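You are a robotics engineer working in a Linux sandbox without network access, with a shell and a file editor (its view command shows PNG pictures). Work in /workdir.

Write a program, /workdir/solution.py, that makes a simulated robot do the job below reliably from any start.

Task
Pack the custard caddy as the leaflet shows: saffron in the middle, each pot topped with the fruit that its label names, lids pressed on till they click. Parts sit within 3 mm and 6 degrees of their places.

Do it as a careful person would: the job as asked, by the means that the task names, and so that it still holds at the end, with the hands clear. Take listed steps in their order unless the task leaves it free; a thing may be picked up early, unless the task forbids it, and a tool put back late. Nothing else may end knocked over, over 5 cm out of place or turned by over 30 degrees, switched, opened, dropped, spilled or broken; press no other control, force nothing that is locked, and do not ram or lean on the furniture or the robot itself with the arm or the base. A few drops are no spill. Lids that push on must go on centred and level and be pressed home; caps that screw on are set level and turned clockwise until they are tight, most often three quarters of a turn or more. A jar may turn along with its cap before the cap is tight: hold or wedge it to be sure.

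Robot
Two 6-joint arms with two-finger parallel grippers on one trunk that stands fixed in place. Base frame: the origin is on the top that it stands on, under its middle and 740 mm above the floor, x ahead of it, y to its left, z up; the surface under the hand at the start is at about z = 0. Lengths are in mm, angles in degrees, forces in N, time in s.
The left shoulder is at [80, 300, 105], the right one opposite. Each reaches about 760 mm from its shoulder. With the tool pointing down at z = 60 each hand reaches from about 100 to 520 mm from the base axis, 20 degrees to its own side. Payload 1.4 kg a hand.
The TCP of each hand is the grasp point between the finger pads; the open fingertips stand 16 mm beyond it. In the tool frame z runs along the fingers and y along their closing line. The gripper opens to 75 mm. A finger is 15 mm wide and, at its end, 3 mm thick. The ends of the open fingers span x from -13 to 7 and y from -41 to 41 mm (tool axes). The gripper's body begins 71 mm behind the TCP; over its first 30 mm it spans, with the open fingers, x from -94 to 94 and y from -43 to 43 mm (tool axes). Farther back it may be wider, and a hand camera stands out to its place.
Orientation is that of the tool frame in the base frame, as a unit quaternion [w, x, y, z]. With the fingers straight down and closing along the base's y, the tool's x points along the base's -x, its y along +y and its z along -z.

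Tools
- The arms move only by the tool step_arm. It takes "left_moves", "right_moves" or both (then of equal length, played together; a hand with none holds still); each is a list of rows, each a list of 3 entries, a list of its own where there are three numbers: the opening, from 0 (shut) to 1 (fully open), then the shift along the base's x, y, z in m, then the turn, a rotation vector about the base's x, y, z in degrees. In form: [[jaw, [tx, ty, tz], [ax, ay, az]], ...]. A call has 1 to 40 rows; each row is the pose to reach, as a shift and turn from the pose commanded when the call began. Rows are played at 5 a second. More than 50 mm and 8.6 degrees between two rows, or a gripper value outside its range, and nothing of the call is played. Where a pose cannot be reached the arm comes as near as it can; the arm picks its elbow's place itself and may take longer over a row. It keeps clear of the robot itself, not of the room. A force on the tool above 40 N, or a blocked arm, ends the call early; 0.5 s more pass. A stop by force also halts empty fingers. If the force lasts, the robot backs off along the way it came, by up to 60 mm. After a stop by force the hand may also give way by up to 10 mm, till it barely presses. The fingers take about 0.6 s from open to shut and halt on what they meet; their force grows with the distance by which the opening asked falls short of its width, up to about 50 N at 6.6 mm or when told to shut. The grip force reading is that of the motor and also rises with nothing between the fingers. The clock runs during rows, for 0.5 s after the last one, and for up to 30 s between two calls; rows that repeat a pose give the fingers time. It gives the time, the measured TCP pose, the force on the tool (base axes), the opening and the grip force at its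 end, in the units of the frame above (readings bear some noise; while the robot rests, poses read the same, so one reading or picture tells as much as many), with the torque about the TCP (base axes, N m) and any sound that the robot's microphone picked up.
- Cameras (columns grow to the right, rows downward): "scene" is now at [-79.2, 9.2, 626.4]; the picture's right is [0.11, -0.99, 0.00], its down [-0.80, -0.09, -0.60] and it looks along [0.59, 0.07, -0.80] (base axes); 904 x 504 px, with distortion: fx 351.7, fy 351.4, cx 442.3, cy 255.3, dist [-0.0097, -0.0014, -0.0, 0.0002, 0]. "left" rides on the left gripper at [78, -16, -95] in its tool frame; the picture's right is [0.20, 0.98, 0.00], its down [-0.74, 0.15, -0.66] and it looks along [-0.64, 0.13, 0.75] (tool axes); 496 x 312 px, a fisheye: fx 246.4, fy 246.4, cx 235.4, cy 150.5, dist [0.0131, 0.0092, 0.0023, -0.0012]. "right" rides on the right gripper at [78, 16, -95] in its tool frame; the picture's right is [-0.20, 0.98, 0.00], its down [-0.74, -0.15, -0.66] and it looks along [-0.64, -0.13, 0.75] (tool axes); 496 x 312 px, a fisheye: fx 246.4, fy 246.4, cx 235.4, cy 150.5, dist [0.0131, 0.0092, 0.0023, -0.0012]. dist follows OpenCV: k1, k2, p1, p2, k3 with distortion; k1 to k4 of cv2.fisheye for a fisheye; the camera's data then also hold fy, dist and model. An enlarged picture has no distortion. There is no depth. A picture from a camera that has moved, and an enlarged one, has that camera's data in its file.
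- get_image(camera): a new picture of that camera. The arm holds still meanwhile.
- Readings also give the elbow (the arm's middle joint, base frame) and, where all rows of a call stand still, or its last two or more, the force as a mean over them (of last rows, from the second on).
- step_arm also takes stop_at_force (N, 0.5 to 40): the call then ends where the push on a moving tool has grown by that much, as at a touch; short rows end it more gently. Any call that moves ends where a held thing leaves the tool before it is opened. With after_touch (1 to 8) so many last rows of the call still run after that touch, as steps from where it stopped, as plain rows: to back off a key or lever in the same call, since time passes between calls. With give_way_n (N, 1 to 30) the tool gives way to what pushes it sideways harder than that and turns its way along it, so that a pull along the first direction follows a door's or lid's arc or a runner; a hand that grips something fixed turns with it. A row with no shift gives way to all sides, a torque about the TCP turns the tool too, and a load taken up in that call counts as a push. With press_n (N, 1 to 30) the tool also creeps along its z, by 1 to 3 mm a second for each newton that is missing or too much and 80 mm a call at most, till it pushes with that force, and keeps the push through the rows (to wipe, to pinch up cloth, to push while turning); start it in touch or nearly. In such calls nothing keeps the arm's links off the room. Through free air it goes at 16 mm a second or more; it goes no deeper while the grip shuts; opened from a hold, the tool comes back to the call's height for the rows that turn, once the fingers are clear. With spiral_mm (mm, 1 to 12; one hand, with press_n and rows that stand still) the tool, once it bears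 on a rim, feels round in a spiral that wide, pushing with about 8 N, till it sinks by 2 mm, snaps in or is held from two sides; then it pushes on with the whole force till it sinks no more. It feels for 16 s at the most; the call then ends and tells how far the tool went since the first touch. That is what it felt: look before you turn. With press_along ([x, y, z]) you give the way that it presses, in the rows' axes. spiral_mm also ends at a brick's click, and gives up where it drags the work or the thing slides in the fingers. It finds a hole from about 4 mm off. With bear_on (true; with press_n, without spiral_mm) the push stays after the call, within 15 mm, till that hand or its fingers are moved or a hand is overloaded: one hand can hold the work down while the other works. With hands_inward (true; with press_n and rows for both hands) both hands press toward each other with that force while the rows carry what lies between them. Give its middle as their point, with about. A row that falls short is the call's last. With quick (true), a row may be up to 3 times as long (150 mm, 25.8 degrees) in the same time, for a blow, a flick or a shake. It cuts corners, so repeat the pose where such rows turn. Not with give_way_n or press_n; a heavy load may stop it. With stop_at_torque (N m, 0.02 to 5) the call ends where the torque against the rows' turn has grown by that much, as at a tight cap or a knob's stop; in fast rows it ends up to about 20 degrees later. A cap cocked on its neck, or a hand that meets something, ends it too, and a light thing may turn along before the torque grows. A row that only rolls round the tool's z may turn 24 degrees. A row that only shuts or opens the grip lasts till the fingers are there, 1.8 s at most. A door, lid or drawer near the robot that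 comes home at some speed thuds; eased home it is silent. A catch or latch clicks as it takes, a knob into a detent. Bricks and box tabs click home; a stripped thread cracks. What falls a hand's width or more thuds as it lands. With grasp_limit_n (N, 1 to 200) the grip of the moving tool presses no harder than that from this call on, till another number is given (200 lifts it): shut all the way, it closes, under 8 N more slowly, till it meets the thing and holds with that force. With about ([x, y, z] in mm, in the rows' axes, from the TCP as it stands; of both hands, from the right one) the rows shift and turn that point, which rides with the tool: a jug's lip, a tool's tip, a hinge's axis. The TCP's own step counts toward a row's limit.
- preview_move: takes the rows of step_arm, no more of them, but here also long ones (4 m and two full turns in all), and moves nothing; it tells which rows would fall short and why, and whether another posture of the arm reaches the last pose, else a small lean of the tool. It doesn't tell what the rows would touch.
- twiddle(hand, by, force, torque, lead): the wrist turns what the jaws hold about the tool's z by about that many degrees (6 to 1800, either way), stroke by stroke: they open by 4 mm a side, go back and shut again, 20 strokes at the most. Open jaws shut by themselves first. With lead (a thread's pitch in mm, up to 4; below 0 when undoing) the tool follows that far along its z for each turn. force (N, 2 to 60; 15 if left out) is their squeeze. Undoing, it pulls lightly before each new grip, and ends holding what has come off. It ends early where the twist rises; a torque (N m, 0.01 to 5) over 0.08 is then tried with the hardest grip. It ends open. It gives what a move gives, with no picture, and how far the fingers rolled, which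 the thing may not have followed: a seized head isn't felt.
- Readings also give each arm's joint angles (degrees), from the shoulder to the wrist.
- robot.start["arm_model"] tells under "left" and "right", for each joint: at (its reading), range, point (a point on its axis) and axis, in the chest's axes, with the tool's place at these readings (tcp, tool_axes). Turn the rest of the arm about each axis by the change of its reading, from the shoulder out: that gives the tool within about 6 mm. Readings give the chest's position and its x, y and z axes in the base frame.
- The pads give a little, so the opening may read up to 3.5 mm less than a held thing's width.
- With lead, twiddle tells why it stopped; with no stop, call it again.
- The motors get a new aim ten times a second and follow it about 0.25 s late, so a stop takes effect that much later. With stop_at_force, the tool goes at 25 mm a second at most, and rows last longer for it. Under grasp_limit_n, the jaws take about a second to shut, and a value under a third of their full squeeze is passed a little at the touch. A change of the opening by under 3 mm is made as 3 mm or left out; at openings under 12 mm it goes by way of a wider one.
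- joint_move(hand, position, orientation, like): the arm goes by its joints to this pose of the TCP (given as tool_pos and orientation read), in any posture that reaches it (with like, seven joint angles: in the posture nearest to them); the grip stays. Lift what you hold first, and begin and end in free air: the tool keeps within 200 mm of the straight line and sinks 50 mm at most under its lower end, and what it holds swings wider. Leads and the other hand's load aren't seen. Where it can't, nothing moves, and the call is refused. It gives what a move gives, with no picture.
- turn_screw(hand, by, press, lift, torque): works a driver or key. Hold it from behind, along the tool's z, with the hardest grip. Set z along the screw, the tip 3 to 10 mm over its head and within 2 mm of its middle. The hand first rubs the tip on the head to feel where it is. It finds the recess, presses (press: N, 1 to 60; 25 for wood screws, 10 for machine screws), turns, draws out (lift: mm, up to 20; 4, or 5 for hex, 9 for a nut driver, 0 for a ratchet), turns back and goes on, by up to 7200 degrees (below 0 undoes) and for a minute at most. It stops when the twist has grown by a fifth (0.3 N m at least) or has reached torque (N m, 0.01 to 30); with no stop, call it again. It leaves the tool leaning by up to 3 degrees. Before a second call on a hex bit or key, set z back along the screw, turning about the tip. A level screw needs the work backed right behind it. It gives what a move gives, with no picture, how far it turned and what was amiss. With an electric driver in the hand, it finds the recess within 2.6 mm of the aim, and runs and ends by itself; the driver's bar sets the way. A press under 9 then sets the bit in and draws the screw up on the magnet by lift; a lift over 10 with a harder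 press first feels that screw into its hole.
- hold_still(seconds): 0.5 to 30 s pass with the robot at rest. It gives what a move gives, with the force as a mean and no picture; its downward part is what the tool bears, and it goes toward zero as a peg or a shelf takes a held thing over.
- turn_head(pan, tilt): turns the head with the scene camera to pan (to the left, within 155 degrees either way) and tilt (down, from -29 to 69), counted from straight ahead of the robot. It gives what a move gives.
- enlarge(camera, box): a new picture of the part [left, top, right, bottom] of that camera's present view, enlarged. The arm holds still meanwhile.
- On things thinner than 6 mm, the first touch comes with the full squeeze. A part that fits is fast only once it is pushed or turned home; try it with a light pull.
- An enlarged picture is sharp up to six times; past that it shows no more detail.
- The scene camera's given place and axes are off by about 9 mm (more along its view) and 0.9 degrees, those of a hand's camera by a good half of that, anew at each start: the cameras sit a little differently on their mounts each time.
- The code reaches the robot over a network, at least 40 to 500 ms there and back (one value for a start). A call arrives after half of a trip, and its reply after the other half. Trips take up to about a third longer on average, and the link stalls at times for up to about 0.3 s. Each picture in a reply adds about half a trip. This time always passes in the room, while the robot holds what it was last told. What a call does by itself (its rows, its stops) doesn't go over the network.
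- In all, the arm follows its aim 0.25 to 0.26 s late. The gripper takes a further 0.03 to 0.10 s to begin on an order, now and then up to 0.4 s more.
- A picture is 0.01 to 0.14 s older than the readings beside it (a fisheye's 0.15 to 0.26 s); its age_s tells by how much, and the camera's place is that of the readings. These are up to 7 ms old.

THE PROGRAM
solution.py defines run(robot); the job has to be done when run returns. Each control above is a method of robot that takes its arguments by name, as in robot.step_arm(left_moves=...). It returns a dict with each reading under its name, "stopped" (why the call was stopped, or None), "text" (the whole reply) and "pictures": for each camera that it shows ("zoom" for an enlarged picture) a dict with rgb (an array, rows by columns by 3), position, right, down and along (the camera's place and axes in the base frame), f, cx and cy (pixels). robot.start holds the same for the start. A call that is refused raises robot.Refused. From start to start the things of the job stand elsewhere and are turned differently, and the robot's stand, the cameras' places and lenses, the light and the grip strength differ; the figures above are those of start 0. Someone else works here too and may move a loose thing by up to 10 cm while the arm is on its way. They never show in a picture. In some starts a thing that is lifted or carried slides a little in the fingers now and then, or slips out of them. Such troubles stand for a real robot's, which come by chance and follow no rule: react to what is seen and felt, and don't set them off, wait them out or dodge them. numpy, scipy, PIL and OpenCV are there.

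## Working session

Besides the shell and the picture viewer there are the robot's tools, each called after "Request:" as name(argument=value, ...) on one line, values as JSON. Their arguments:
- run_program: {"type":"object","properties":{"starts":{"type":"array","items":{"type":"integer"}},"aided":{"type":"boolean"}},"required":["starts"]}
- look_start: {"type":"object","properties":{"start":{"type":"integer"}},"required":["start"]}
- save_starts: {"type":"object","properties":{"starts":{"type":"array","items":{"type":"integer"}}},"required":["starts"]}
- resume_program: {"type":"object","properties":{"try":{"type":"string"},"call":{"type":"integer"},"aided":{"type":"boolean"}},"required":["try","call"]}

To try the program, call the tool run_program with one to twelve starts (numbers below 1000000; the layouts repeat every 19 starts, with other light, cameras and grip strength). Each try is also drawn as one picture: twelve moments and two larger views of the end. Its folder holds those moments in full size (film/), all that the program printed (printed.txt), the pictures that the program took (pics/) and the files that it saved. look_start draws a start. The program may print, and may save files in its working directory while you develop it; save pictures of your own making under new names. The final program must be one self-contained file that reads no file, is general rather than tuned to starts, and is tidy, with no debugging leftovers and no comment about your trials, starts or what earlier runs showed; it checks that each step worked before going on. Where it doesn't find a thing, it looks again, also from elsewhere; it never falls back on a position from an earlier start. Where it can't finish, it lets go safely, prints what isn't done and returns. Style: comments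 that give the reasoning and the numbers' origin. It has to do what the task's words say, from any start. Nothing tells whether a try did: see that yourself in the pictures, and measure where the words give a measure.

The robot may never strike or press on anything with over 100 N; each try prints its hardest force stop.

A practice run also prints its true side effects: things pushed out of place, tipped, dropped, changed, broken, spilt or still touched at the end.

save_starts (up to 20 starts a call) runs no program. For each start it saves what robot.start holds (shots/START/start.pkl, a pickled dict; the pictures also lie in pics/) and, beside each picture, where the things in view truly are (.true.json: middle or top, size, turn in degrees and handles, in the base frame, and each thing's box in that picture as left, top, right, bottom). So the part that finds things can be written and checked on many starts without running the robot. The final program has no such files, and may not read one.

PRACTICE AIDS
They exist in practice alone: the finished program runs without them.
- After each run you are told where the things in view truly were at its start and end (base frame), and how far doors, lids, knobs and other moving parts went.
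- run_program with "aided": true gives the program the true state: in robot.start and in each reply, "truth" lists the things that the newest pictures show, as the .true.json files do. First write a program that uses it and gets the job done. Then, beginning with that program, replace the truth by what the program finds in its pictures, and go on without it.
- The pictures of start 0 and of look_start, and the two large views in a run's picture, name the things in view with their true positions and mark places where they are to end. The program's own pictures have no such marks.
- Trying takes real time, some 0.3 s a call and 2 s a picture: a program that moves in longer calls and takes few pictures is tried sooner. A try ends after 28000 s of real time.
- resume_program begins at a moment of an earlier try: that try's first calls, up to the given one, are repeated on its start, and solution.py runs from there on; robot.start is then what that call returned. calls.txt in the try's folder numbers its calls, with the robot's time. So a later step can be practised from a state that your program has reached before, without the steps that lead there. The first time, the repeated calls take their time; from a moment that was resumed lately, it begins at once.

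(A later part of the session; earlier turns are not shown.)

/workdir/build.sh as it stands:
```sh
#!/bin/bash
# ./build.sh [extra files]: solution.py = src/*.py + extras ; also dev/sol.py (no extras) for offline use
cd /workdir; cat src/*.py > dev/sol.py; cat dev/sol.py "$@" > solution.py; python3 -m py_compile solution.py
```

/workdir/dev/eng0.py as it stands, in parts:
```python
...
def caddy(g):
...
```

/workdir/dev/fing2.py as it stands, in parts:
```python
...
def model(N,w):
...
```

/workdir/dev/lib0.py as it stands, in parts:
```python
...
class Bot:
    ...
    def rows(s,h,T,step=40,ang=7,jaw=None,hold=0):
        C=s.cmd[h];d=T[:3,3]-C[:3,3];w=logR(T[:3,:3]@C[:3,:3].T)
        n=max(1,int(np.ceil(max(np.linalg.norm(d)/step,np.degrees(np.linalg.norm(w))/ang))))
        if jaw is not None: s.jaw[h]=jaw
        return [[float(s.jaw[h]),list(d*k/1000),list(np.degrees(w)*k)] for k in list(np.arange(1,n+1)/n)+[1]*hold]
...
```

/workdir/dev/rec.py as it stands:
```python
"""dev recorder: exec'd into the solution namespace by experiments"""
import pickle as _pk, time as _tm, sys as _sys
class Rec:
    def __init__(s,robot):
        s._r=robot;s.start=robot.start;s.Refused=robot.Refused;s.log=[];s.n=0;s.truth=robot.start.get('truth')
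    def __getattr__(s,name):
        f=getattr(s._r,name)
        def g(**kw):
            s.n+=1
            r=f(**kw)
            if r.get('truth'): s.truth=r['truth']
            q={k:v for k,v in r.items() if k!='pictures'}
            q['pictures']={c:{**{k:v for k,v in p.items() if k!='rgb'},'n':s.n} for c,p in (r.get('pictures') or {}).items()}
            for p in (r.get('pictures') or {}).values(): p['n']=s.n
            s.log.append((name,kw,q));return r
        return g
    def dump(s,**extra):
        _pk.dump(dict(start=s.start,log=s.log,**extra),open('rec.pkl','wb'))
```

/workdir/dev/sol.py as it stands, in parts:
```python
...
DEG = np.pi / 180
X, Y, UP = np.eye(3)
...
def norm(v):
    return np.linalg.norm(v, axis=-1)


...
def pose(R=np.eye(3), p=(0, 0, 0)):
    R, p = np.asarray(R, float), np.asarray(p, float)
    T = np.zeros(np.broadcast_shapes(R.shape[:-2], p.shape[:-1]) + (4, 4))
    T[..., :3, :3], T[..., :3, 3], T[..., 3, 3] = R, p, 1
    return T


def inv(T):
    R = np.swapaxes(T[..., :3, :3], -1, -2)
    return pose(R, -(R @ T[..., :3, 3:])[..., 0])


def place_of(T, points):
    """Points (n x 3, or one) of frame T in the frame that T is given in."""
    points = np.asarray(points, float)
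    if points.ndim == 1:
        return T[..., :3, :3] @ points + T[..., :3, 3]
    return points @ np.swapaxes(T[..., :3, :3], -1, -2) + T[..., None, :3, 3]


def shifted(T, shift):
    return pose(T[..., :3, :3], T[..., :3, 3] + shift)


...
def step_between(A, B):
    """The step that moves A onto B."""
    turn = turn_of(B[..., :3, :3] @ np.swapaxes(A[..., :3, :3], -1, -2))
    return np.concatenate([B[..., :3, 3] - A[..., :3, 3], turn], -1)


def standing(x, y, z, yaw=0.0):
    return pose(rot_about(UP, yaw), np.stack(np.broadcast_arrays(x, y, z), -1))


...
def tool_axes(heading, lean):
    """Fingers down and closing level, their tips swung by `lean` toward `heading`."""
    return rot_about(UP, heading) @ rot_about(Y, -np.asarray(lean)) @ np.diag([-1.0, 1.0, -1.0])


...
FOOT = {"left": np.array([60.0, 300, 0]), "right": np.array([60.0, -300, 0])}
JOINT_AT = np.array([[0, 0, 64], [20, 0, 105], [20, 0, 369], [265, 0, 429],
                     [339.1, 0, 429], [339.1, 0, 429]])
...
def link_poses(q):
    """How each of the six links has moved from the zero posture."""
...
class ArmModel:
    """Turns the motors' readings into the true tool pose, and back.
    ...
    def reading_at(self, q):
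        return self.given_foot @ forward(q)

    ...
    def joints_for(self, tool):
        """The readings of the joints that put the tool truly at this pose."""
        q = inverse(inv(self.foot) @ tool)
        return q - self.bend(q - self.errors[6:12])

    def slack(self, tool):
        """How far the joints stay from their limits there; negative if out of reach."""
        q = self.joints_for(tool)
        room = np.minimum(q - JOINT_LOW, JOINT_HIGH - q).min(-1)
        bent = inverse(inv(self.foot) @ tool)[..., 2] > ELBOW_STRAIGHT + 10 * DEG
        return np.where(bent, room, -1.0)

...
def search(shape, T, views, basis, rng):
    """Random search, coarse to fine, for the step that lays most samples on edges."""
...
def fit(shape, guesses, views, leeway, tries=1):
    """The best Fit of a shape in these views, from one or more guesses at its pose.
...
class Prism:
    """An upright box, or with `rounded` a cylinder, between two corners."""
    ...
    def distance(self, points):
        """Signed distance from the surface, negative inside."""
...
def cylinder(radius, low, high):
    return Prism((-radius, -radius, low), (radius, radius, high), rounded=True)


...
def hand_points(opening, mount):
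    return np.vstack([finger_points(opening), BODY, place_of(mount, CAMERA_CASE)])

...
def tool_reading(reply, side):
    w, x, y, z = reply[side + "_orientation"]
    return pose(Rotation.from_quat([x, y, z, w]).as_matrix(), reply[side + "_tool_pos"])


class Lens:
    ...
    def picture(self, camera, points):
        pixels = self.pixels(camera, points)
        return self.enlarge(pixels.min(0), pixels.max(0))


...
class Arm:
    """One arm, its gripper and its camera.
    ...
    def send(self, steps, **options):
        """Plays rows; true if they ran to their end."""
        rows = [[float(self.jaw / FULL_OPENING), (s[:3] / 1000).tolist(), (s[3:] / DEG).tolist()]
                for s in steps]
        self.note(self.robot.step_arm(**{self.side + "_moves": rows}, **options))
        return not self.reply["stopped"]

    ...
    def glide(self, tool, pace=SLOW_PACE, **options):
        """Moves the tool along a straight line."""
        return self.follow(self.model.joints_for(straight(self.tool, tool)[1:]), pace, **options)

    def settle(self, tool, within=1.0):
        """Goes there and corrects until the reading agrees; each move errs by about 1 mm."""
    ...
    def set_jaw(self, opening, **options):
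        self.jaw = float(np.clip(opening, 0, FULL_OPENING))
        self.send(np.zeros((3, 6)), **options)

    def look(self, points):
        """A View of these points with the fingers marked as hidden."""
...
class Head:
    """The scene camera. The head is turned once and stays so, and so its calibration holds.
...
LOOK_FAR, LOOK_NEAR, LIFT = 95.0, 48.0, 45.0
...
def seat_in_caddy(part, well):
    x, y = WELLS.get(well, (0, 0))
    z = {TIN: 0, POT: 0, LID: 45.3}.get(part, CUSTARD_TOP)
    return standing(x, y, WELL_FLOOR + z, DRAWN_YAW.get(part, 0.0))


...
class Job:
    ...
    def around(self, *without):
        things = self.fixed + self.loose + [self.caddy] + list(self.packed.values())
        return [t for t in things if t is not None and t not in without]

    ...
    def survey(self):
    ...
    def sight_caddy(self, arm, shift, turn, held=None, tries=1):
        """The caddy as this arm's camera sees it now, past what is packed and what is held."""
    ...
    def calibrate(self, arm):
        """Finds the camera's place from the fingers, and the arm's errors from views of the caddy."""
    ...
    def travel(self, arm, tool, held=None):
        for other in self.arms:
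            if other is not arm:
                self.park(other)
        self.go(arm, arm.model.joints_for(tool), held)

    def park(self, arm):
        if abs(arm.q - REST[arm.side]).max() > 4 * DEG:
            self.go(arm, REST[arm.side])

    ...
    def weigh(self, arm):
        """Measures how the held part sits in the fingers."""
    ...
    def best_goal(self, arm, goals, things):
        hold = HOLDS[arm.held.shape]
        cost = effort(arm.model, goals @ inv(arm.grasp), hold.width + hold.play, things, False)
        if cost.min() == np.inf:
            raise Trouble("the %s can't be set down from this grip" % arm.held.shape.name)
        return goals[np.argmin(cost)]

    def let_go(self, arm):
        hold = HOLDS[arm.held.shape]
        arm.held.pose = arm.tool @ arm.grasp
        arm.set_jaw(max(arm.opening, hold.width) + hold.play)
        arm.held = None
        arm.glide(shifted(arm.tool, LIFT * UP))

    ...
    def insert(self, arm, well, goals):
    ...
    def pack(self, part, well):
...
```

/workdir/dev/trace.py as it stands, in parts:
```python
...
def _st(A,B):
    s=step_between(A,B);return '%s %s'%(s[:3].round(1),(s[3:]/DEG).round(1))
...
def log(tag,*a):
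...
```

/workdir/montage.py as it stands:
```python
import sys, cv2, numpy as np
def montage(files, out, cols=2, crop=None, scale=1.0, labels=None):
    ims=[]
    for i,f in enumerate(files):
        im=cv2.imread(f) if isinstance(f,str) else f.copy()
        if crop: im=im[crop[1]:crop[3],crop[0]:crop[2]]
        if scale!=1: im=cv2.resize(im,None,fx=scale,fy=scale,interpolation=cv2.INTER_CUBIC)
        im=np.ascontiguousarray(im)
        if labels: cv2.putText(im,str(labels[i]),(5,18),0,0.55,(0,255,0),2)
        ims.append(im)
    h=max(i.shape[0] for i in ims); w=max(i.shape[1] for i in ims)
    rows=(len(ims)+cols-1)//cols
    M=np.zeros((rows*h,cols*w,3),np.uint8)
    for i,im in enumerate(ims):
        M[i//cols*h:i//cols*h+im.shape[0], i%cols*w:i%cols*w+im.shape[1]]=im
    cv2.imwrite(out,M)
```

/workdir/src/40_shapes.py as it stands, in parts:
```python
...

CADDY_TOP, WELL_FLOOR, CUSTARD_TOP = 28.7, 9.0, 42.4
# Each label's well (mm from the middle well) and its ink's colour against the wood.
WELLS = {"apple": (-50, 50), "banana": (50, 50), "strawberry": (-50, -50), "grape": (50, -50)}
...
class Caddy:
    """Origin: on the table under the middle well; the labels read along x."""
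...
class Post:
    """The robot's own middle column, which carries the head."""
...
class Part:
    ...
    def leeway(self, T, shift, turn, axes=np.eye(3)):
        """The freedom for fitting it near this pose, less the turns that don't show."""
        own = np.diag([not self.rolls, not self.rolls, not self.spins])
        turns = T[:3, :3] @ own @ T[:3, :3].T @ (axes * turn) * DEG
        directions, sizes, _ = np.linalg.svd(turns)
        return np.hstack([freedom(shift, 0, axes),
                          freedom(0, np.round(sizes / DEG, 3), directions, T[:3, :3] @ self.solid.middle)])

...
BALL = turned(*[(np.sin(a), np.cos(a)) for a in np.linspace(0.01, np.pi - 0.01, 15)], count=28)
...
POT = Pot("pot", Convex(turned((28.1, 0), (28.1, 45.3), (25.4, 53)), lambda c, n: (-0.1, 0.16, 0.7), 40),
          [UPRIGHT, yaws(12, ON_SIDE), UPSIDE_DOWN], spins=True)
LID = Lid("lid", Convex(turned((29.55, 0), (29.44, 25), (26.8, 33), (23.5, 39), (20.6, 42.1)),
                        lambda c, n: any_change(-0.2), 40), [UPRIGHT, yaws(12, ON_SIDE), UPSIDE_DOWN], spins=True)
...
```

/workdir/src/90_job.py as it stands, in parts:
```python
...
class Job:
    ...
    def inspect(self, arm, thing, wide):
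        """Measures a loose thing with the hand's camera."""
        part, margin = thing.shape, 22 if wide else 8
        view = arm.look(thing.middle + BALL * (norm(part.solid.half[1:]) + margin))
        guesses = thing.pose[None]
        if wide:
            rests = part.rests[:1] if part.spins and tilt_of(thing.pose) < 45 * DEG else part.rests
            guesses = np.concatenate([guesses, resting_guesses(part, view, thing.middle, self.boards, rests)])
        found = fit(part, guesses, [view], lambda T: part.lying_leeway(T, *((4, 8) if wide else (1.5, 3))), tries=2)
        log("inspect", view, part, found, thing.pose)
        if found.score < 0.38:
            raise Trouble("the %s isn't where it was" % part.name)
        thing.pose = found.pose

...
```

View /workdir/runs/015_start0/film.png

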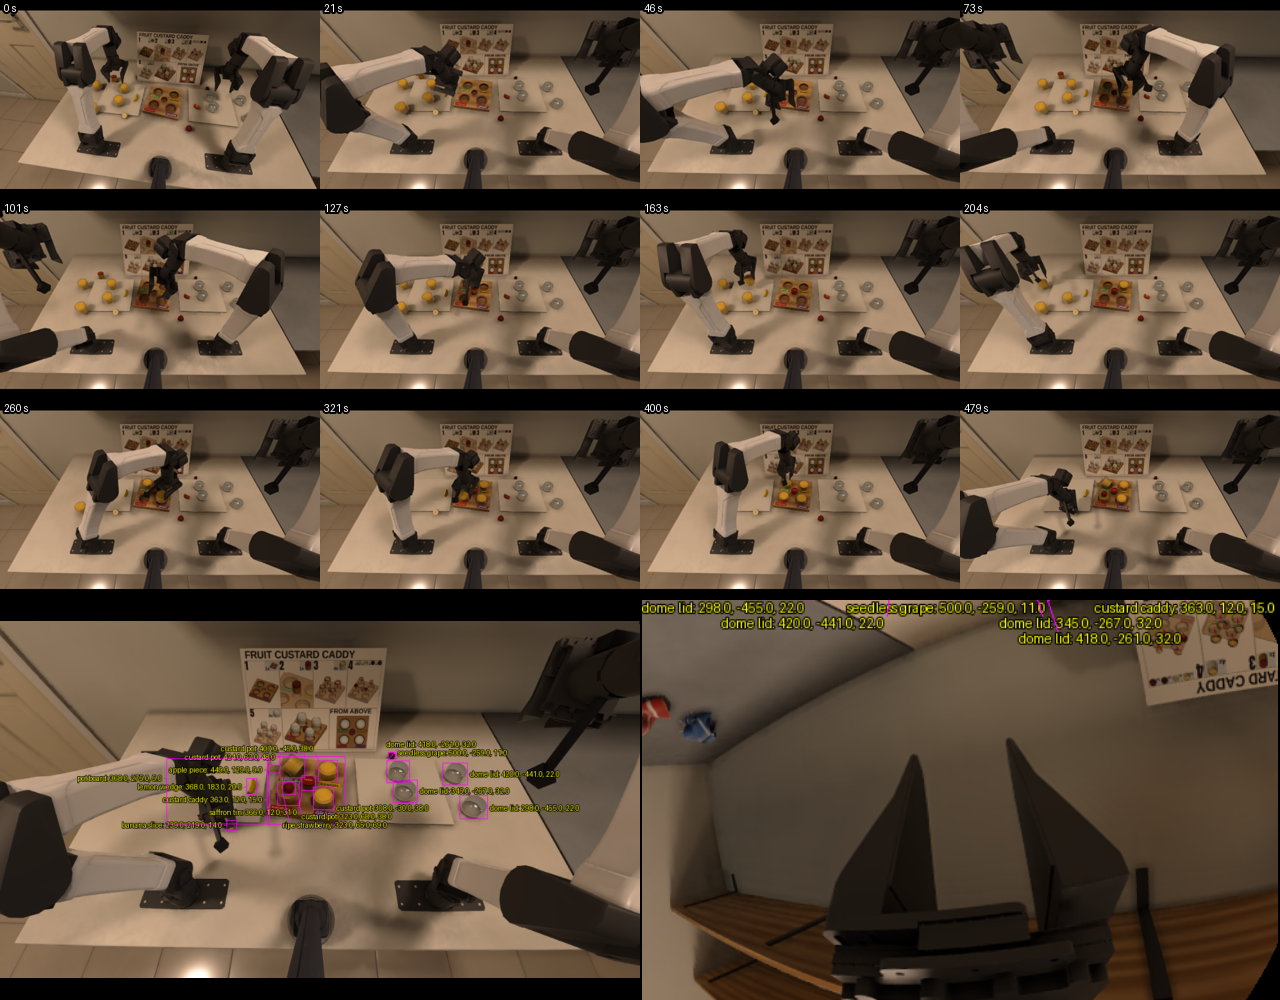

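```bash
cd /workdir
sed -i 's/CADDY_TOP, WELL_FLOOR, CUSTARD_TOP = 28.7, 9.0, 42.4/CADDY_TOP, WELL_FLOOR, CUSTARD_TOP = 28.7, 11.2, 42.4/' src/40_shapes.py
sed -i 's/if found.score < 0.38:/if found.score < 0.25:/' src/90_job.py
cat > tmp/x1.py <<'E'
def run(robot):
    import pickle
    arm=Arm(robot,'left');out=[]
    rng=np.random.default_rng(int(abs(robot.start['left_tool_pos'][0])*10))
    T0=tool_reading(robot.start,'left');m=ArmModel('left',arm.model.given_mount,np.zeros(24))
    k=0
    while k<150:
        az=rng.uniform(-100,40)*DEG;r=rng.uniform(90,230);lean=rng.uniform(-45,45)*DEG;hd=az+rng.uniform(-100,100)*DEG;z=rng.uniform(25,140)
        R=tool_axes(hd,lean);d=np.array([np.cos(az),np.sin(az),0])
        rs=np.arange(300,60,-8.0)
        Ts=pose(R,FOOT['left']+rs[:,None]*d+z*UP)
        ok=m.slack(Ts)>-3*DEG
        if not ok[0] or ok.sum()<12: continue
        n=np.argmin(ok) if not ok.all() else len(ok)
        Ts=Ts[:n];k+=1
        pre=m.reading_at(np.linspace(arm.q,m.joints_for(Ts[0]),7)[1:-1])
        st=step_between(T0,np.concatenate([pre,Ts]))
        try: r=robot.preview_move(left_moves=[[1.0,(s[:3]/1000).tolist(),(s[3:]/DEG).tolist()] for s in st])
        except robot.Refused as e: print(e);continue
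        out.append((Ts,r['text']))
    pickle.dump((out,arm.model.given_mount),open('prev.pkl','wb'))
    print(out[0][1][:600])
E
./build.sh tmp/x1.py
```

```text
(no output)
```

Request:
run_program(starts=[0])

```text
start 0: the program ran to its end; ended at 18 s after 150 calls; force stops 0; side effects: none; picture: runs/016_start0/film.png
truly, at the start (base frame, mm): custard caddy middle [363.0, 12.0, 15.0], turned -98.0 degrees; saffron tin middle [507.0, 365.0, 24.0], turned 95.0 degrees; custard pot middle [252.0, 399.0, 37.0], turned -126.0 degrees; custard pot middle [318.0, 271.0, 37.0], turned 90.0 degrees; custard pot middle [428.0, 454.0, 27.0], turned 8.0 degrees; custard pot middle [418.0, 271.0, 37.0], turned 90.0 degrees; ripe strawberry middle [203.0, -130.0, 14.0], turned 112.0 degrees; seedless grape middle [500.0, -259.0, 11.0], turned -29.0 degrees; apple piece middle [344.0, -179.0, 21.0], turned 54.0 degrees; banana slice middle [239.0, 218.0, 14.0], turned 165.0 degrees; dome lid middle [345.0, -267.0, 32.0], turned -3.0 degrees; dome lid middle [298.0, -455.0, 22.0], turned 41.0 degrees; dome lid middle [418.0, -261.0, 32.0], turned 89.0 degrees; dome lid middle [420.0, -441.0, 22.0], turned 89.0 degrees; pot board middle [368.0, 275.0, 5.0], turned -90.0 degrees; lid board middle [368.0, -264.0, 5.0], turned -91.0 degrees
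truly, at the end (base frame, mm): custard caddy middle [363.0, 12.0, 15.0], turned -98.0 degrees; saffron tin middle [507.0, 365.0, 24.0], turned 95.0 degrees; custard pot middle [252.0, 399.0, 37.0], turned -126.0 degrees; custard pot middle [318.0, 271.0, 37.0], turned 90.0 degrees; custard pot middle [428.0, 454.0, 27.0], turned 8.0 degrees; custard pot middle [418.0, 271.0, 37.0], turned 90.0 degrees; ripe strawberry middle [203.0, -130.0, 14.0], turned 112.0 degrees; seedless grape middle [500.0, -259.0, 11.0], turned -29.0 degrees; apple piece middle [344.0, -179.0, 21.0], turned 54.0 degrees; banana slice middle [239.0, 218.0, 14.0], turned 165.0 degrees; dome lid middle [345.0, -267.0, 32.0], turned -3.0 degrees; dome lid middle [298.0, -455.0, 22.0], turned 41.0 degrees; dome lid middle [418.0, -261.0, 32.0], turned 89.0 degrees; dome lid middle [420.0, -441.0, 22.0], turned 89.0 degrees; pot board middle [368.0, 275.0, 5.0], turned -90.0 degrees; lid board middle [368.0, -264.0, 5.0], turned -91.0 degrees
left hand would fall short: row 33, 34, 35 (row 33: the arm would meet the robot's body; short by 7.0 mm and 0.0 degrees; no clear posture reaches the last pose from here; it does with the tool turned by [7.0, 13.0, 0.0] degrees about the base axes)
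```

```bash
cd /workdir && cat > tmp/a1.py <<'E'
import sys,re;sys.path.insert(0,'dev')
from d import *
out,mount=pickle.load(open('runs/016_start0/prev.pkl','rb'))
m=ArmModel('left',mount,np.zeros(24));P=hand_points(75,mount)
from collections import Counter
why=Counter();rows=[]
def dist(Ts):
    q=m.joints_for(Ts);W=place_of(Ts,P)-FOOT['left']
    L=link_poses(q)[1];a=place_of(L,JOINT_AT[1]);b=place_of(L,JOINT_AT[2])
    u=(b-a)[:,None];t=np.clip(np.sum((W-a[:,None])*u,-1)/264**2,0,1)
    d=norm(W-a[:,None]-t[...,None]*u)
    return d.min(1),np.take_along_axis(t,d.argmin(1)[:,None],1)[:,0],d.argmin(1),q
for Ts,t in out:
    g=re.search(r'\(row (\d+): ([^;]*)',t)
    d,tt,k,q=dist(Ts)
    if g:
        why[g[2]]+=1;i=int(g[1])-6
        if 'body' in g[2] or 'itself' in g[2]:
            if i<0: print('pre');continue
            rows.append((d[i],tt[i],*P[k[i]],Ts[i,2,3],*(q[i,1:4]/DEG)))
    else: why['ok']+=1;rows.append((-d.min(),0,0,0,0,0,0,0,0))
print(why);rows=np.array(rows);print(np.sort(-rows[rows[:,0]<0,0]).round()[:40]);b=rows[rows[:,0]>0];print(b[np.argsort(-b[:,0])].round(1)[:25]);print(np.sort(b[:,0]).round())
E
python3 tmp/a1.py
```

```text
pre
pre
pre
pre
Counter({"the arm would meet the robot's body": 116, 'ok': 33, 'joint 6 at its end (1 is at the shoulder)': 1})
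[ 38.  42.  42.  45.  48.  48.  49.  52.  52.  54.  55.  57.  59.  60.  62.  62.  63.  64.  66.  67.  67.  67.  74.  75.  77.  81.  83.  96.  98. 103. 109. 122. 141.]
[[ 198.     0.9   -4.   -40.  -270.    30.5   11.4   24.4   54.6]
 [ 181.9    0.6  109.8   -8.6 -106.4   40.6   29.7    1.5   73.3]
 [ 176.     0.7  109.8   -8.6 -106.4  103.8   22.3   -4.5   81.5]
 [ 172.4    0.7  103.7  -37.9 -106.4   67.6   26.4    4.1   76.5]
 [ 169.9    0.6  103.7  -37.9 -106.4  137.6    7.4    3.1   76.1]
 [ 165.4    0.6  103.7  -37.9 -106.4  127.    11.2    1.5   75.7]
 [ 160.5    0.8  103.7  -37.9 -106.4   77.8   30.2    0.9   82.2]
 [ 158.6    0.5   -4.    40.  -270.    30.8   -5.6   45.    24. ]
 [ 149.6    0.   109.8   -8.6 -106.4   48.2    1.4   30.5   39.9]
 [ 128.9    0.2   11.   -65.5  -60.    68.4   10.1   31.7   70.9]
 [ 123.4    0.4  103.7  -37.9 -106.4  121.9   -1.8   16.1   64.6]
 [  78.9    0.4  103.7  -37.9 -106.4   55.    14.2   34.7   75.5]
 [  72.7    0.    12.    45.  -180.    26.5  -37.3   68.6   23.2]
 [  69.6    0.    87.6   -4.  -126.1   34.8  -41.1   66.1   31.2]
 [  68.5    0.    12.    45.  -152.8   41.5  -42.9   66.7   32.8]
 [  67.5    0.   -12.1  -65.5  -60.    68.9  -26.    46.4   73.4]
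 [  55.8    0.    11.   -65.5  -60.    71.1  -31.9   48.5   66.4]
 [  53.8    0.   -35.3   65.5  -60.    41.8  -26.    52.5   69. ]
 [  47.7    0.     7.    45.   -12.    73.1  -11.2   44.9   78.2]
 [  46.2    0.    87.6   -4.  -126.1   45.6  -55.4   70.4   32. ]
 [  46.1    0.    11.   -65.5  -60.    41.   -10.3   52.1   65.5]
 [  45.8    0.   -12.3   41.5   10.   116.1  -37.6   40.6   86.7]
 [  45.6    0.    -9.8   42.5    3.   113.   -37.6   41.2   86.1]
 [  45.     0.    77.4   -1.8 -114.    53.4  -52.1   64.2   44.7]
 [  44.9    0.1   11.    65.5  -60.    74.7  -20.5   47.4   74.4]]
[ 21.  23.  24.  25.  25.  25.  26.  29.  29.  30.  32.  32.  32.  32.  32.  32.  33.  33.  33.  33.  34.  35.  35.  36.  36.  36.  37.  37.  37.  37.  37.  38.  38.
  38.  38.  38.  38.  39.  39.  39.  39.  40.  40.  40.  40.  40.  40.  40.  40.  40.  40.  40.  40.  40.  40.  41.  41.  41.  41.  41.  41.  41.  41.  42.  42.  42.
  42.  42.  42.  42.  42.  42.  42.  42.  43.  43.  43.  43.  43.  43.  43.  43.  44.  44.  44.  44.  44.  45.  45.  46.  46.  46.  46.  48.  54.  56.  67.  69.  70.
  73.  79. 123. 129. 150. 159. 160. 165. 170. 172. 176. 182. 198.]
```

```bash
cd /workdir && cat >> tmp/a1.py <<'E'
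print()
for Ts,t in out:
    g=re.search(r'\(row (\d+): ([^;]*)',t)
    d,tt,k,q=dist(Ts)
    if g and 'body' in g[2]:
        i=int(g[1])-6
        if i>=0 and d[i]>47:
            W=place_of(Ts[i],P);c=cylinder(1,-100,105).distance(W-FOOT['left']);pl=Prism((-40,-100,-50),(40,100,20)).distance(W-FOOT['left'])
            print(round(d[i]),i,Ts[i,:3,3].round(),'post %.0f'%Post.solid.distance(W).min(),'col %.0f'%c.min(),W[c.argmin()].round(),'plate %.0f'%pl.min(),'zmin %.0f'%W[:,2].min(), W[norm(W[:,:2]).argmin()].round())
E
python3 tmp/a1.py | tail -22
```

```text
  42.  42.  42.  42.  42.  42.  42.  42.  43.  43.  43.  43.  43.  43.  43.  43.  44.  44.  44.  44.  44.  45.  45.  46.  46.  46.  46.  48.  54.  56.  67.  69.  70.
  73.  79. 123. 129. 150. 159. 160. 165. 170. 172. 176. 182. 198.]

176 0 [ 55.   0. 104.] post -34 col 266 [80. 33. 89.] plate 180 zmin 86 [  7.  11. 216.]
67 19 [ 98. 157.  69.] post 50 col 85 [ 92. 223. 129.] plate 32 zmin 51 [ 55.  98. 171.]
198 0 [84.  1. 30.] post -42 col 233 [85. 67. 91.] plate 150 zmin 14 [  9.  -7. 208.]
182 0 [62.  0. 41.] post -35 col 263 [ 18.  43. 146.] plate 165 zmin 23 [ 10.   8. 185.]
160 0 [153.  15.  78.] post -20 col 251 [ 93.  52. 134.] plate 157 zmin 60 [ 19. -30. 106.]
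123 4 [ 58.  32. 122.] post -47 col 172 [ 65. 160. 205.] plate 177 zmin 105 [  4.  -3. 232.]
165 0 [ 19.   3. 127.] post -49 col 242 [ 89.  93. 229.] plate 185 zmin 110 [  9.  -3. 199.]
70 13 [244. 232.  35.] post 148 col 80 [ 97. 228.  81.] plate 29 zmin 18 [ 81. 192. 251.]
170 1 [ 87.   9. 138.] post -40 col 240 [137. 105. 223.] plate 187 zmin 121 [  0. -10. 325.]
129 11 [147. 107.  68.] post -47 col 153 [ 92. 151. 124.] plate 71 zmin 51 [  0.  -2. 160.]
69 13 [227. 197.  41.] post 118 col 85 [116. 249. 144.] plate 21 zmin 25 [ 42. 168. 241.]
79 18 [133. 162.  55.] post -49 col 112 [110. 199.  46.] plate 20 zmin 38 [  7.  -1. 234.]
159 0 [13.  4. 31.] post -50 col 196 [  2. 125. 172.] plate 112 zmin 14 [-10.  -0. 113.]
56 20 [ 93. 164.  71.] post 42 col 74 [ 67. 229. 127.] plate 34 zmin 54 [ 69.  81. 163.]
73 11 [239. 186.  27.] post 121 col 88 [116. 248. 151.] plate 9 zmin 10 [ 56. 170. 228.]
150 0 [44.  0. 48.] post -49 col 169 [ 17. 136. 114.] plate 114 zmin 31 [ 1.  0. 43.]
48 27 [ 85. 220.  73.] post 101 col 54 [ 97. 260.  60.] plate 36 zmin 55 [ 87. 140. 119.]
54 20 [128. 178.  42.] post 16 col 72 [106. 244. 114.] plate 5 zmin 24 [ 47.  65. 107.]
172 0 [131.   9.  68.] post -28 col 248 [ 80.  52. 126.] plate 156 zmin 50 [20. 10. 91.]
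```

```bash
cd /workdir
cat > tmp/x2.py <<'E'
def _tr(job,arm,well,tag):
    R=job.robot;T=job.caddy.pose@seat_in_caddy(LID,well)
    p=job.head.lens.picture(job.head.camera,place_of(job.caddy.pose,Caddy.solid.cloud*[1,1,4]))
    L=[x for x in R.truth if x['name']=='dome lid'];c=[x for x in R.truth if x['name']=='custard caddy']
    if not L or not c: log('truth',tag,'unseen');return
    C=standing(*c[0]['centre'][:2],0,c[0]['yaw']*DEG)@pose(p=(0,2.5,0))
    x=min(L,key=lambda x:norm(np.array(x['centre'])-T[:3,3]))
    log('truth',tag,place_of(inv(C),x['centre'])-[*WELLS[well],0],x['tilt'],x['foot_top_z'],c[0]['centre'])
def _say(arm,tag,aim):
    r=arm.reply;std=('t','left','right','chest','head','text','stopped','truth','pictures')
    log(tag,_st(aim,arm.tool),'F',r[arm.side+'_force'],'w',arm.opening,r['stopped'] or '',{k:v for k,v in r.items() if not any(k==s or (len(s)>1 and k.startswith(s)) for s in std)})
_ins=Job.insert
def insert(self,arm,well,goals):
    thing,part=arm.held,arm.held.shape
    if part is not LID: return _ins(self,arm,well,goals)
    seat=inv(self.caddy.pose)@self.best_goal(arm,goals,self.around(thing))
    self.travel(arm,shifted(self.caddy.pose@seat,30*UP)@inv(arm.grasp),thing)
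    self.weigh(arm)
    found=self.sight_caddy(arm,2,0.6,thing,2)
    tool=lambda h:shifted(found.pose@seat,h*UP)@inv(arm.grasp)
    arm.glide(tool(12));self.weigh(arm);found=self.sight_caddy(arm,2,0.6,thing,2)
    arm.settle(tool(11),0.9);_say(arm,'above',tool(11));_tr(self,arm,well,'above')
    held=self.count%2==0;self.count+=1
    for h in (7,4,1):
        arm.glide(tool(h));_say(arm,'h%d'%h,tool(h))
    _tr(self,arm,well,'on')
    if held:
        for k in range(12):
            arm.send(np.tile([0,0,-2.,0,0,0],(3,1)));_say(arm,'push%d'%k,tool(0))
            if 'click' in arm.reply['text'] or arm.reply['stopped']: break
        _tr(self,arm,well,'pushed');arm.send(np.tile([0,0,2.*k,0,0,0],(3,1)))
    self.let_go(arm);self.loose.remove(thing);self.packed[part,well]=thing;thing.pose=self.caddy.pose@seat_in_caddy(part,well)
    _tr(self,arm,well,'let go')
    found=self.sight_caddy(arm,2,0.6);guess=found.pose@seat
    view=arm.look(place_of(guess,part.solid.middle)+BALL*45);log('placed',view,part,fit(part,guess,[view],part.leeway(guess,2,4),tries=3),guess)
    if not held:
        arm.set_jaw(0,grasp_limit_n=15)
        R=arm.tool[:3,:3];tip=lambda h:pose(R,guess[:3,3]+(43+h)*UP-R@[0,0,16.5])
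        arm.glide(tip(14));arm.settle(tip(10));_say(arm,'over',tip(0))
        for k in range(16):
            arm.send(np.tile([0,0,-2.,0,0,0],(3,1)));_say(arm,'press%d'%k,tip(0))
            if 'click' in arm.reply['text'] or arm.reply['stopped']: break
        arm.glide(tip(40));_tr(self,arm,well,'pressed')
Job.insert=insert
def work(self):
    self.count=0
    for arm in self.arms: self.park(arm)
    self.head=Head(self.robot);self.survey()
    for arm in self.arms: self.calibrate(arm)
    W=sorted(WELLS,key=lambda w:place_of(self.caddy.pose,[*WELLS[w],0])[0])[:2]
    for w in W: self.pack(POT,w)
    for w in W: self.pack(LID,w)
    self.park(self.arms[1])
Job.work=work
E
./build.sh dev/trace.py tmp/x2.py
```

```text
(no output)
```

Request:
run_program(starts=[0,3], aided=true)

```text
start 0: the program ran to its end; ended at 224 s after 135 calls; force stops 0; side effects: fc lid1 is still touched; picture: runs/017_start0/film.png
truly, at the start (base frame, mm): custard caddy middle [363.0, 12.0, 15.0], turned -98.0 degrees; saffron tin middle [507.0, 365.0, 24.0], turned 95.0 degrees; custard pot middle [252.0, 399.0, 37.0], turned -126.0 degrees; custard pot middle [318.0, 271.0, 37.0], turned 90.0 degrees; custard pot middle [428.0, 454.0, 27.0], turned 8.0 degrees; custard pot middle [418.0, 271.0, 37.0], turned 90.0 degrees; ripe strawberry middle [203.0, -130.0, 14.0], turned 112.0 degrees; seedless grape middle [500.0, -259.0, 11.0], turned -29.0 degrees; apple piece middle [344.0, -179.0, 21.0], turned 54.0 degrees; banana slice middle [239.0, 218.0, 14.0], turned 165.0 degrees; dome lid middle [345.0, -267.0, 32.0], turned -3.0 degrees; dome lid middle [298.0, -455.0, 22.0], turned 41.0 degrees; dome lid middle [418.0, -261.0, 32.0], turned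 89.0 degrees; dome lid middle [420.0, -441.0, 22.0], turned 89.0 degrees; pot board middle [368.0, 275.0, 5.0], turned -90.0 degrees; lid board middle [368.0, -264.0, 5.0], turned -91.0 degrees
truly, at the end (base frame, mm): custard caddy middle [363.0, 12.0, 15.0], turned -98.0 degrees; saffron tin middle [507.0, 365.0, 24.0], turned 95.0 degrees; custard pot middle [252.0, 399.0, 37.0], turned -126.0 degrees; custard pot middle [322.0, 69.0, 38.0], turned 52.0 degrees; custard pot middle [428.0, 454.0, 27.0], turned 8.0 degrees; custard pot middle [308.0, -30.0, 38.0], turned 36.0 degrees; ripe strawberry middle [203.0, -130.0, 14.0], turned 112.0 degrees; seedless grape middle [500.0, -259.0, 11.0], turned -29.0 degrees; apple piece middle [344.0, -179.0, 21.0], turned 54.0 degrees; banana slice middle [239.0, 218.0, 14.0], turned 166.0 degrees; dome lid middle [345.0, -267.0, 32.0], turned -3.0 degrees; dome lid middle [308.0, -30.0, 88.0], turned 153.0 degrees; dome lid middle [418.0, -261.0, 32.0], turned 89.0 degrees; dome lid middle [420.0, -441.0, 22.0], turned 89.0 degrees; lemon wedge middle [368.0, 183.0, 20.0], turned 175.0 degrees; lid board middle [368.0, -264.0, 5.0], turned -91.0 degrees
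    ~~~~^^^^^^^^^^^^^^^^^^^^^^
  File "solution.py", line 1693, in _say
    log(tag,_st(aim,arm.tool),'F',r[arm.side+'_force'],'w',arm.opening,r['stopped'] or '',{k:v for k,v in r.items() if not any(k==s or (len(s)>1 and k.startswith(s)) for s in std)})
    ~~~^^^^^^^^^^^^^^^^^^^^^^^^^^^^^^^^^^^^^^^^^^^^^^^^^^^^^^^^^^^^^^^^^^^^^^^^^^^^^^^^^^^^^^^^^^^^^^^^^^^^^^^^^^^^^^^^^^^^^^^^^^^^^^^^^^^^^^^^^^^^^^^^^^^^^^^^^^^^^^^^^^^^^^^^^^^^^^
  File "solution.py", line 1672, in log
    r=a[0].reply;t='%s F %s w %.1f %s %s'%(_st(a[1],a[0].tool),r[a[0].side+'_force'],a[0].opening,a[2] if tag!='before grip' else '',r['stopped'] or '')
      ^^^^^^^^^^
AttributeError: 'str' object has no attribute 'reply'

calls 135 real 209 cpu 27

start 3: the program ran to its end; ended at 253 s after 130 calls; force stops 0; side effects: fc lid1 is still touched; picture: runs/017_start3/film.png
truly, at the start (base frame, mm): custard caddy middle [363.0, 14.0, 15.0], turned -91.0 degrees; saffron tin middle [390.0, 449.0, 20.0], turned 40.0 degrees; custard pot middle [433.0, 356.0, 37.0], turned -167.0 degrees; custard pot middle [324.0, 273.0, 37.0], turned 91.0 degrees; custard pot middle [222.0, 379.0, 31.0], turned 118.0 degrees; custard pot middle [424.0, 274.0, 37.0], turned 91.0 degrees; ripe strawberry middle [225.0, -103.0, 14.0], turned 10.0 degrees; seedless grape middle [342.0, -161.0, 21.0], turned 149.0 degrees; apple piece middle [254.0, -193.0, 21.0], turned -147.0 degrees; banana slice middle [476.0, 206.0, 18.0], turned 97.0 degrees; dome lid middle [312.0, -320.0, 32.0], turned -16.0 degrees; dome lid middle [314.0, -423.0, 29.0], turned -79.0 degrees; dome lid middle [409.0, -331.0, 32.0], turned 77.0 degrees; dome lid middle [498.0, -275.0, 27.0], turned 10.0 degrees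; lid board middle [355.0, -283.0, 5.0], turned -90.0 degrees; pot board middle [374.0, 277.0, 5.0], turned -89.0 degrees
truly, at the end (base frame, mm): custard caddy middle [363.0, 14.0, 15.0], turned -91.0 degrees; saffron tin middle [390.0, 449.0, 20.0], turned 40.0 degrees; custard pot middle [433.0, 356.0, 37.0], turned -167.0 degrees; custard pot middle [314.0, -36.0, 38.0], turned 59.0 degrees; custard pot middle [315.0, 64.0, 38.0], turned 81.0 degrees; custard pot middle [424.0, 274.0, 37.0], turned 91.0 degrees; ripe strawberry middle [225.0, -103.0, 14.0], turned 10.0 degrees; seedless grape middle [342.0, -161.0, 21.0], turned 149.0 degrees; apple piece middle [254.0, -193.0, 21.0], turned -147.0 degrees; banana slice middle [476.0, 206.0, 18.0], turned 97.0 degrees; dome lid middle [312.0, -320.0, 32.0], turned -16.0 degrees; dome lid middle [315.0, -36.0, 89.0], turned 24.0 degrees; dome lid middle [409.0, -331.0, 32.0], turned 77.0 degrees; dome lid middle [498.0, -275.0, 27.0], turned 10.0 degrees; lemon wedge middle [374.0, 185.0, 20.0], turned 176.0 degrees; lid board middle [355.0, -283.0, 5.0], turned -90.0 degrees
    ~~~~^^^^^^^^^^^^^^^^^^^^^^
  File "solution.py", line 1693, in _say
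    log(tag,_st(aim,arm.tool),'F',r[arm.side+'_force'],'w',arm.opening,r['stopped'] or '',{k:v for k,v in r.items() if not any(k==s or (len(s)>1 and k.startswith(s)) for s in std)})
    ~~~^^^^^^^^^^^^^^^^^^^^^^^^^^^^^^^^^^^^^^^^^^^^^^^^^^^^^^^^^^^^^^^^^^^^^^^^^^^^^^^^^^^^^^^^^^^^^^^^^^^^^^^^^^^^^^^^^^^^^^^^^^^^^^^^^^^^^^^^^^^^^^^^^^^^^^^^^^^^^^^^^^^^^^^^^^^^^^
  File "solution.py", line 1672, in log
    r=a[0].reply;t='%s F %s w %.1f %s %s'%(_st(a[1],a[0].tool),r[a[0].side+'_force'],a[0].opening,a[2] if tag!='before grip' else '',r['stopped'] or '')
      ^^^^^^^^^^
AttributeError: 'str' object has no attribute 'reply'

calls 130 real 217 cpu 28
```

```bash
cd /workdir && sed -i "s/_say(arm,'above'/_say(arm,'abv'/" tmp/x2.py && ./build.sh dev/trace.py tmp/x2.py
```

```text
(no output)
```

Request:
run_program(starts=[0,3], aided=true)

```text
start 0: the program ran to its end; ended at 112 s after 58 calls; force stops 0; side effects: none; picture: runs/018_start0/film.png
truly, at the start (base frame, mm): custard caddy middle [363.0, 12.0, 15.0], turned -98.0 degrees; saffron tin middle [507.0, 365.0, 24.0], turned 95.0 degrees; custard pot middle [252.0, 399.0, 37.0], turned -126.0 degrees; custard pot middle [318.0, 271.0, 37.0], turned 90.0 degrees; custard pot middle [428.0, 454.0, 27.0], turned 8.0 degrees; custard pot middle [418.0, 271.0, 37.0], turned 90.0 degrees; ripe strawberry middle [203.0, -130.0, 14.0], turned 112.0 degrees; seedless grape middle [500.0, -259.0, 11.0], turned -29.0 degrees; apple piece middle [344.0, -179.0, 21.0], turned 54.0 degrees; banana slice middle [239.0, 218.0, 14.0], turned 165.0 degrees; dome lid middle [345.0, -267.0, 32.0], turned -3.0 degrees; dome lid middle [298.0, -455.0, 22.0], turned 41.0 degrees; dome lid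 middle [418.0, -261.0, 32.0], turned 89.0 degrees; dome lid middle [420.0, -441.0, 22.0], turned 89.0 degrees; pot board middle [368.0, 275.0, 5.0], turned -90.0 degrees; lid board middle [368.0, -264.0, 5.0], turned -91.0 degrees
truly, at the end (base frame, mm): custard caddy middle [363.0, 12.0, 15.0], turned -98.0 degrees; saffron tin middle [507.0, 365.0, 24.0], turned 95.0 degrees; custard pot middle [252.0, 399.0, 37.0], turned -126.0 degrees; custard pot middle [318.0, 271.0, 37.0], turned 90.0 degrees; custard pot middle [428.0, 454.0, 27.0], turned 8.0 degrees; custard pot middle [379.0, 331.0, 37.0], turned 86.0 degrees; ripe strawberry middle [203.0, -130.0, 14.0], turned 112.0 degrees; seedless grape middle [500.0, -259.0, 11.0], turned -29.0 degrees; apple piece middle [344.0, -179.0, 21.0], turned 54.0 degrees; banana slice middle [239.0, 218.0, 14.0], turned 165.0 degrees; dome lid middle [345.0, -267.0, 32.0], turned -3.0 degrees; dome lid middle [298.0, -455.0, 22.0], turned 41.0 degrees; dome lid middle [418.0, -261.0, 32.0], turned 89.0 degrees; dome lid middle [420.0, -441.0, 22.0], turned 89.0 degrees; pot board middle [368.0, 275.0, 5.0], turned -90.0 degrees; lemon wedge middle [368.0, 183.0, 20.0], turned 175.0 degrees
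Traceback (most recent call last):
  File "solution.py", line 1679, in run
    try: job.work()
         ~~~~~~~~^^
  File "solution.py", line 1733, in work
    for w in W: self.pack(POT,w)
                ~~~~~~~~~^^^^^^^
  File "solution.py", line 1621, in pack
    move = self.take(thing, well, move)
  File "solution.py", line 1531, in take
    self.inspect(arm, thing, False)
    ~~~~~~~~~~~~^^^^^^^^^^^^^^^^^^^
  File "solution.py", line 1503, in inspect
    raise Trouble("the %s isn't where it was" % part.name)
<run_path>.Trouble: the pot isn't where it was

calls 58 real 85 cpu 14

start 3: the program ran to its end; ended at 129 s after 60 calls; force stops 0; side effects: none; picture: runs/018_start3/film.png
truly, at the start (base frame, mm): custard caddy middle [363.0, 14.0, 15.0], turned -91.0 degrees; saffron tin middle [390.0, 449.0, 20.0], turned 40.0 degrees; custard pot middle [433.0, 356.0, 37.0], turned -167.0 degrees; custard pot middle [324.0, 273.0, 37.0], turned 91.0 degrees; custard pot middle [222.0, 379.0, 31.0], turned 118.0 degrees; custard pot middle [424.0, 274.0, 37.0], turned 91.0 degrees; ripe strawberry middle [225.0, -103.0, 14.0], turned 10.0 degrees; seedless grape middle [342.0, -161.0, 21.0], turned 149.0 degrees; apple piece middle [254.0, -193.0, 21.0], turned -147.0 degrees; banana slice middle [476.0, 206.0, 18.0], turned 97.0 degrees; dome lid middle [312.0, -320.0, 32.0], turned -16.0 degrees; dome lid middle [314.0, -423.0, 29.0], turned -79.0 degrees; dome lid middle [409.0, -331.0, 32.0], turned 77.0 degrees; dome lid middle [498.0, -275.0, 27.0], turned 10.0 degrees; lid board middle [355.0, -283.0, 5.0], turned -90.0 degrees; pot board middle [374.0, 277.0, 5.0], turned -89.0 degrees
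truly, at the end (base frame, mm): custard caddy middle [363.0, 14.0, 15.0], turned -91.0 degrees; saffron tin middle [390.0, 449.0, 20.0], turned 40.0 degrees; custard pot middle [433.0, 356.0, 37.0], turned -167.0 degrees; custard pot middle [305.0, 208.0, 37.0], turned 88.0 degrees; custard pot middle [222.0, 379.0, 31.0], turned 118.0 degrees; custard pot middle [424.0, 274.0, 37.0], turned 91.0 degrees; ripe strawberry middle [225.0, -103.0, 14.0], turned 10.0 degrees; seedless grape middle [342.0, -161.0, 21.0], turned 149.0 degrees; apple piece middle [254.0, -193.0, 21.0], turned -147.0 degrees; banana slice middle [476.0, 206.0, 18.0], turned 97.0 degrees; dome lid middle [312.0, -320.0, 32.0], turned -16.0 degrees; dome lid middle [314.0, -423.0, 29.0], turned -79.0 degrees; dome lid middle [409.0, -331.0, 32.0], turned 77.0 degrees; dome lid middle [498.0, -275.0, 27.0], turned 10.0 degrees; pot board middle [374.0, 277.0, 5.0], turned -89.0 degrees; lemon wedge middle [374.0, 185.0, 20.0], turned 176.0 degrees
Traceback (most recent call last):
  File "solution.py", line 1679, in run
    try: job.work()
         ~~~~~~~~^^
  File "solution.py", line 1733, in work
    for w in W: self.pack(POT,w)
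                ~~~~~~~~~^^^^^^^
  File "solution.py", line 1621, in pack
    move = self.take(thing, well, move)
  File "solution.py", line 1531, in take
    self.inspect(arm, thing, False)
    ~~~~~~~~~~~~^^^^^^^^^^^^^^^^^^^
  File "solution.py", line 1503, in inspect
    raise Trouble("the %s isn't where it was" % part.name)
<run_path>.Trouble: the pot isn't where it was

calls 60 real 94 cpu 16
```

```bash
cd /workdir && for s in 0 3; do echo "== $s"; awk '/plan lid/{p=1} p' runs/018_start$s/trace.txt | grep -v "caddy caddy" | cut -c1-140; done
```

```text
== 0
== 3
```

```bash
cd /workdir && for s in 0 3; do awk '/plan lid/{p=1} p' runs/017_start$s/trace.txt | grep -v '^ ' | cut -c1-140; done; python3 - <<'E'
import sys,glob,cv2
sys.path.insert(0,'/workdir')
from montage import montage
ims=[]
for s in (0,3):
    fs=[f for f in sorted(glob.glob(f'/workdir/runs/017_start{s}/dbg_*.jpg'))][-6:]
    for f in [fs[1],fs[2],fs[-2],fs[-1]]: ims.append(cv2.putText(cv2.resize(cv2.imread(f),(450,450)),f'{s} '+f.split('dbg_')[1][:-4],(3,14),0,.5,(255,255,0),1))
montage(ims,'/workdir/tmp/m0.png',4)
E
```

```text
115 plan lid grape cost 4.3 right final True lean 15 at [ 309. -451.   21.]
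118 inspect lid sc 0.74 sh 1.00 d [ 2.  -1.2  1.9] [-0.5  0.  -0. ] tilt 1
120 inspect lid sc 0.77 sh 1.00 d [0.4 0.4 0.3] [-0.2  0.2 -0. ] tilt 1
122 inspect lid sc 0.74 sh 1.00 d [-0.6 -1.4  0. ] [ 0. -0.  0.] tilt 1
124 before grip [-0.   0.2 -0.7] [-0.1  0.1  0. ] F [-1.8, 0.1, -0.4] w 75.0   
125 gripped w 55.8 f 10.7
127 in hand lid sc 0.30 sh 0.83 d [ 0.3 -0.6 -0.9] [-3.6 -1.8  0. ] tilt 5
130 in hand lid sc 0.37 sh 0.85 d [-0.5 -0.5  1. ] [-3.   2.5  0. ] tilt 4
131 caddy caddy sc 0.86 sh 0.39 d [-1.   1.7  0.1] [0.  0.  0.2] tilt 0
133 in hand lid sc 0.57 sh 0.85 d [-0.2 -0.1  0.2] [-0.2  0.1  0. ] tilt 1
134 caddy caddy sc 0.87 sh 0.39 d [ 0.3  0.5 -0. ] [ 0.1  0.  -0. ] tilt 0
Traceback (most recent call last):
AttributeError: 'str' object has no attribute 'reply'

108 plan lid grape cost 2.9 right final True lean 15 at [ 308. -430.   29.]
111 inspect lid sc 0.62 sh 1.00 d [-0.4 -0.9  2.5] [-0.8 -0.1 -0. ] tilt 17
113 inspect lid sc 0.57 sh 1.00 d [ 0.2  0.9 -0. ] [-0.1 -0.  -0. ] tilt 17
116 before grip [-1.   0.4 -0.2] [ 0.1  0.3 -0.1] F [0.3, 0.5, -0.3] w 74.9   
117 gripped w 56.2 f 11.7
119 in hand lid sc 0.31 sh 0.80 d [-1.8  1.6  0.2] [5.7 2.6 0.9] tilt 22
122 in hand lid sc 0.46 sh 0.81 d [1.2 0.9 3. ] [ 5. -6.  0.] tilt 8
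123 caddy caddy sc 0.82 sh 0.35 d [-0.1 -0.7 -0.4] [-0.2 -0.  -0. ] tilt 0
125 in hand lid sc 0.54 sh 0.83 d [ 0.7  0.5 -1.3] [-1.2  1.3 -0. ] tilt 2
126 caddy caddy sc 0.80 sh 0.31 d [ 0.7 -1.1 -0.3] [-0.1 -0.  -0.2] tilt 0
Traceback (most recent call last):
AttributeError: 'str' object has no attribute 'reply'
```

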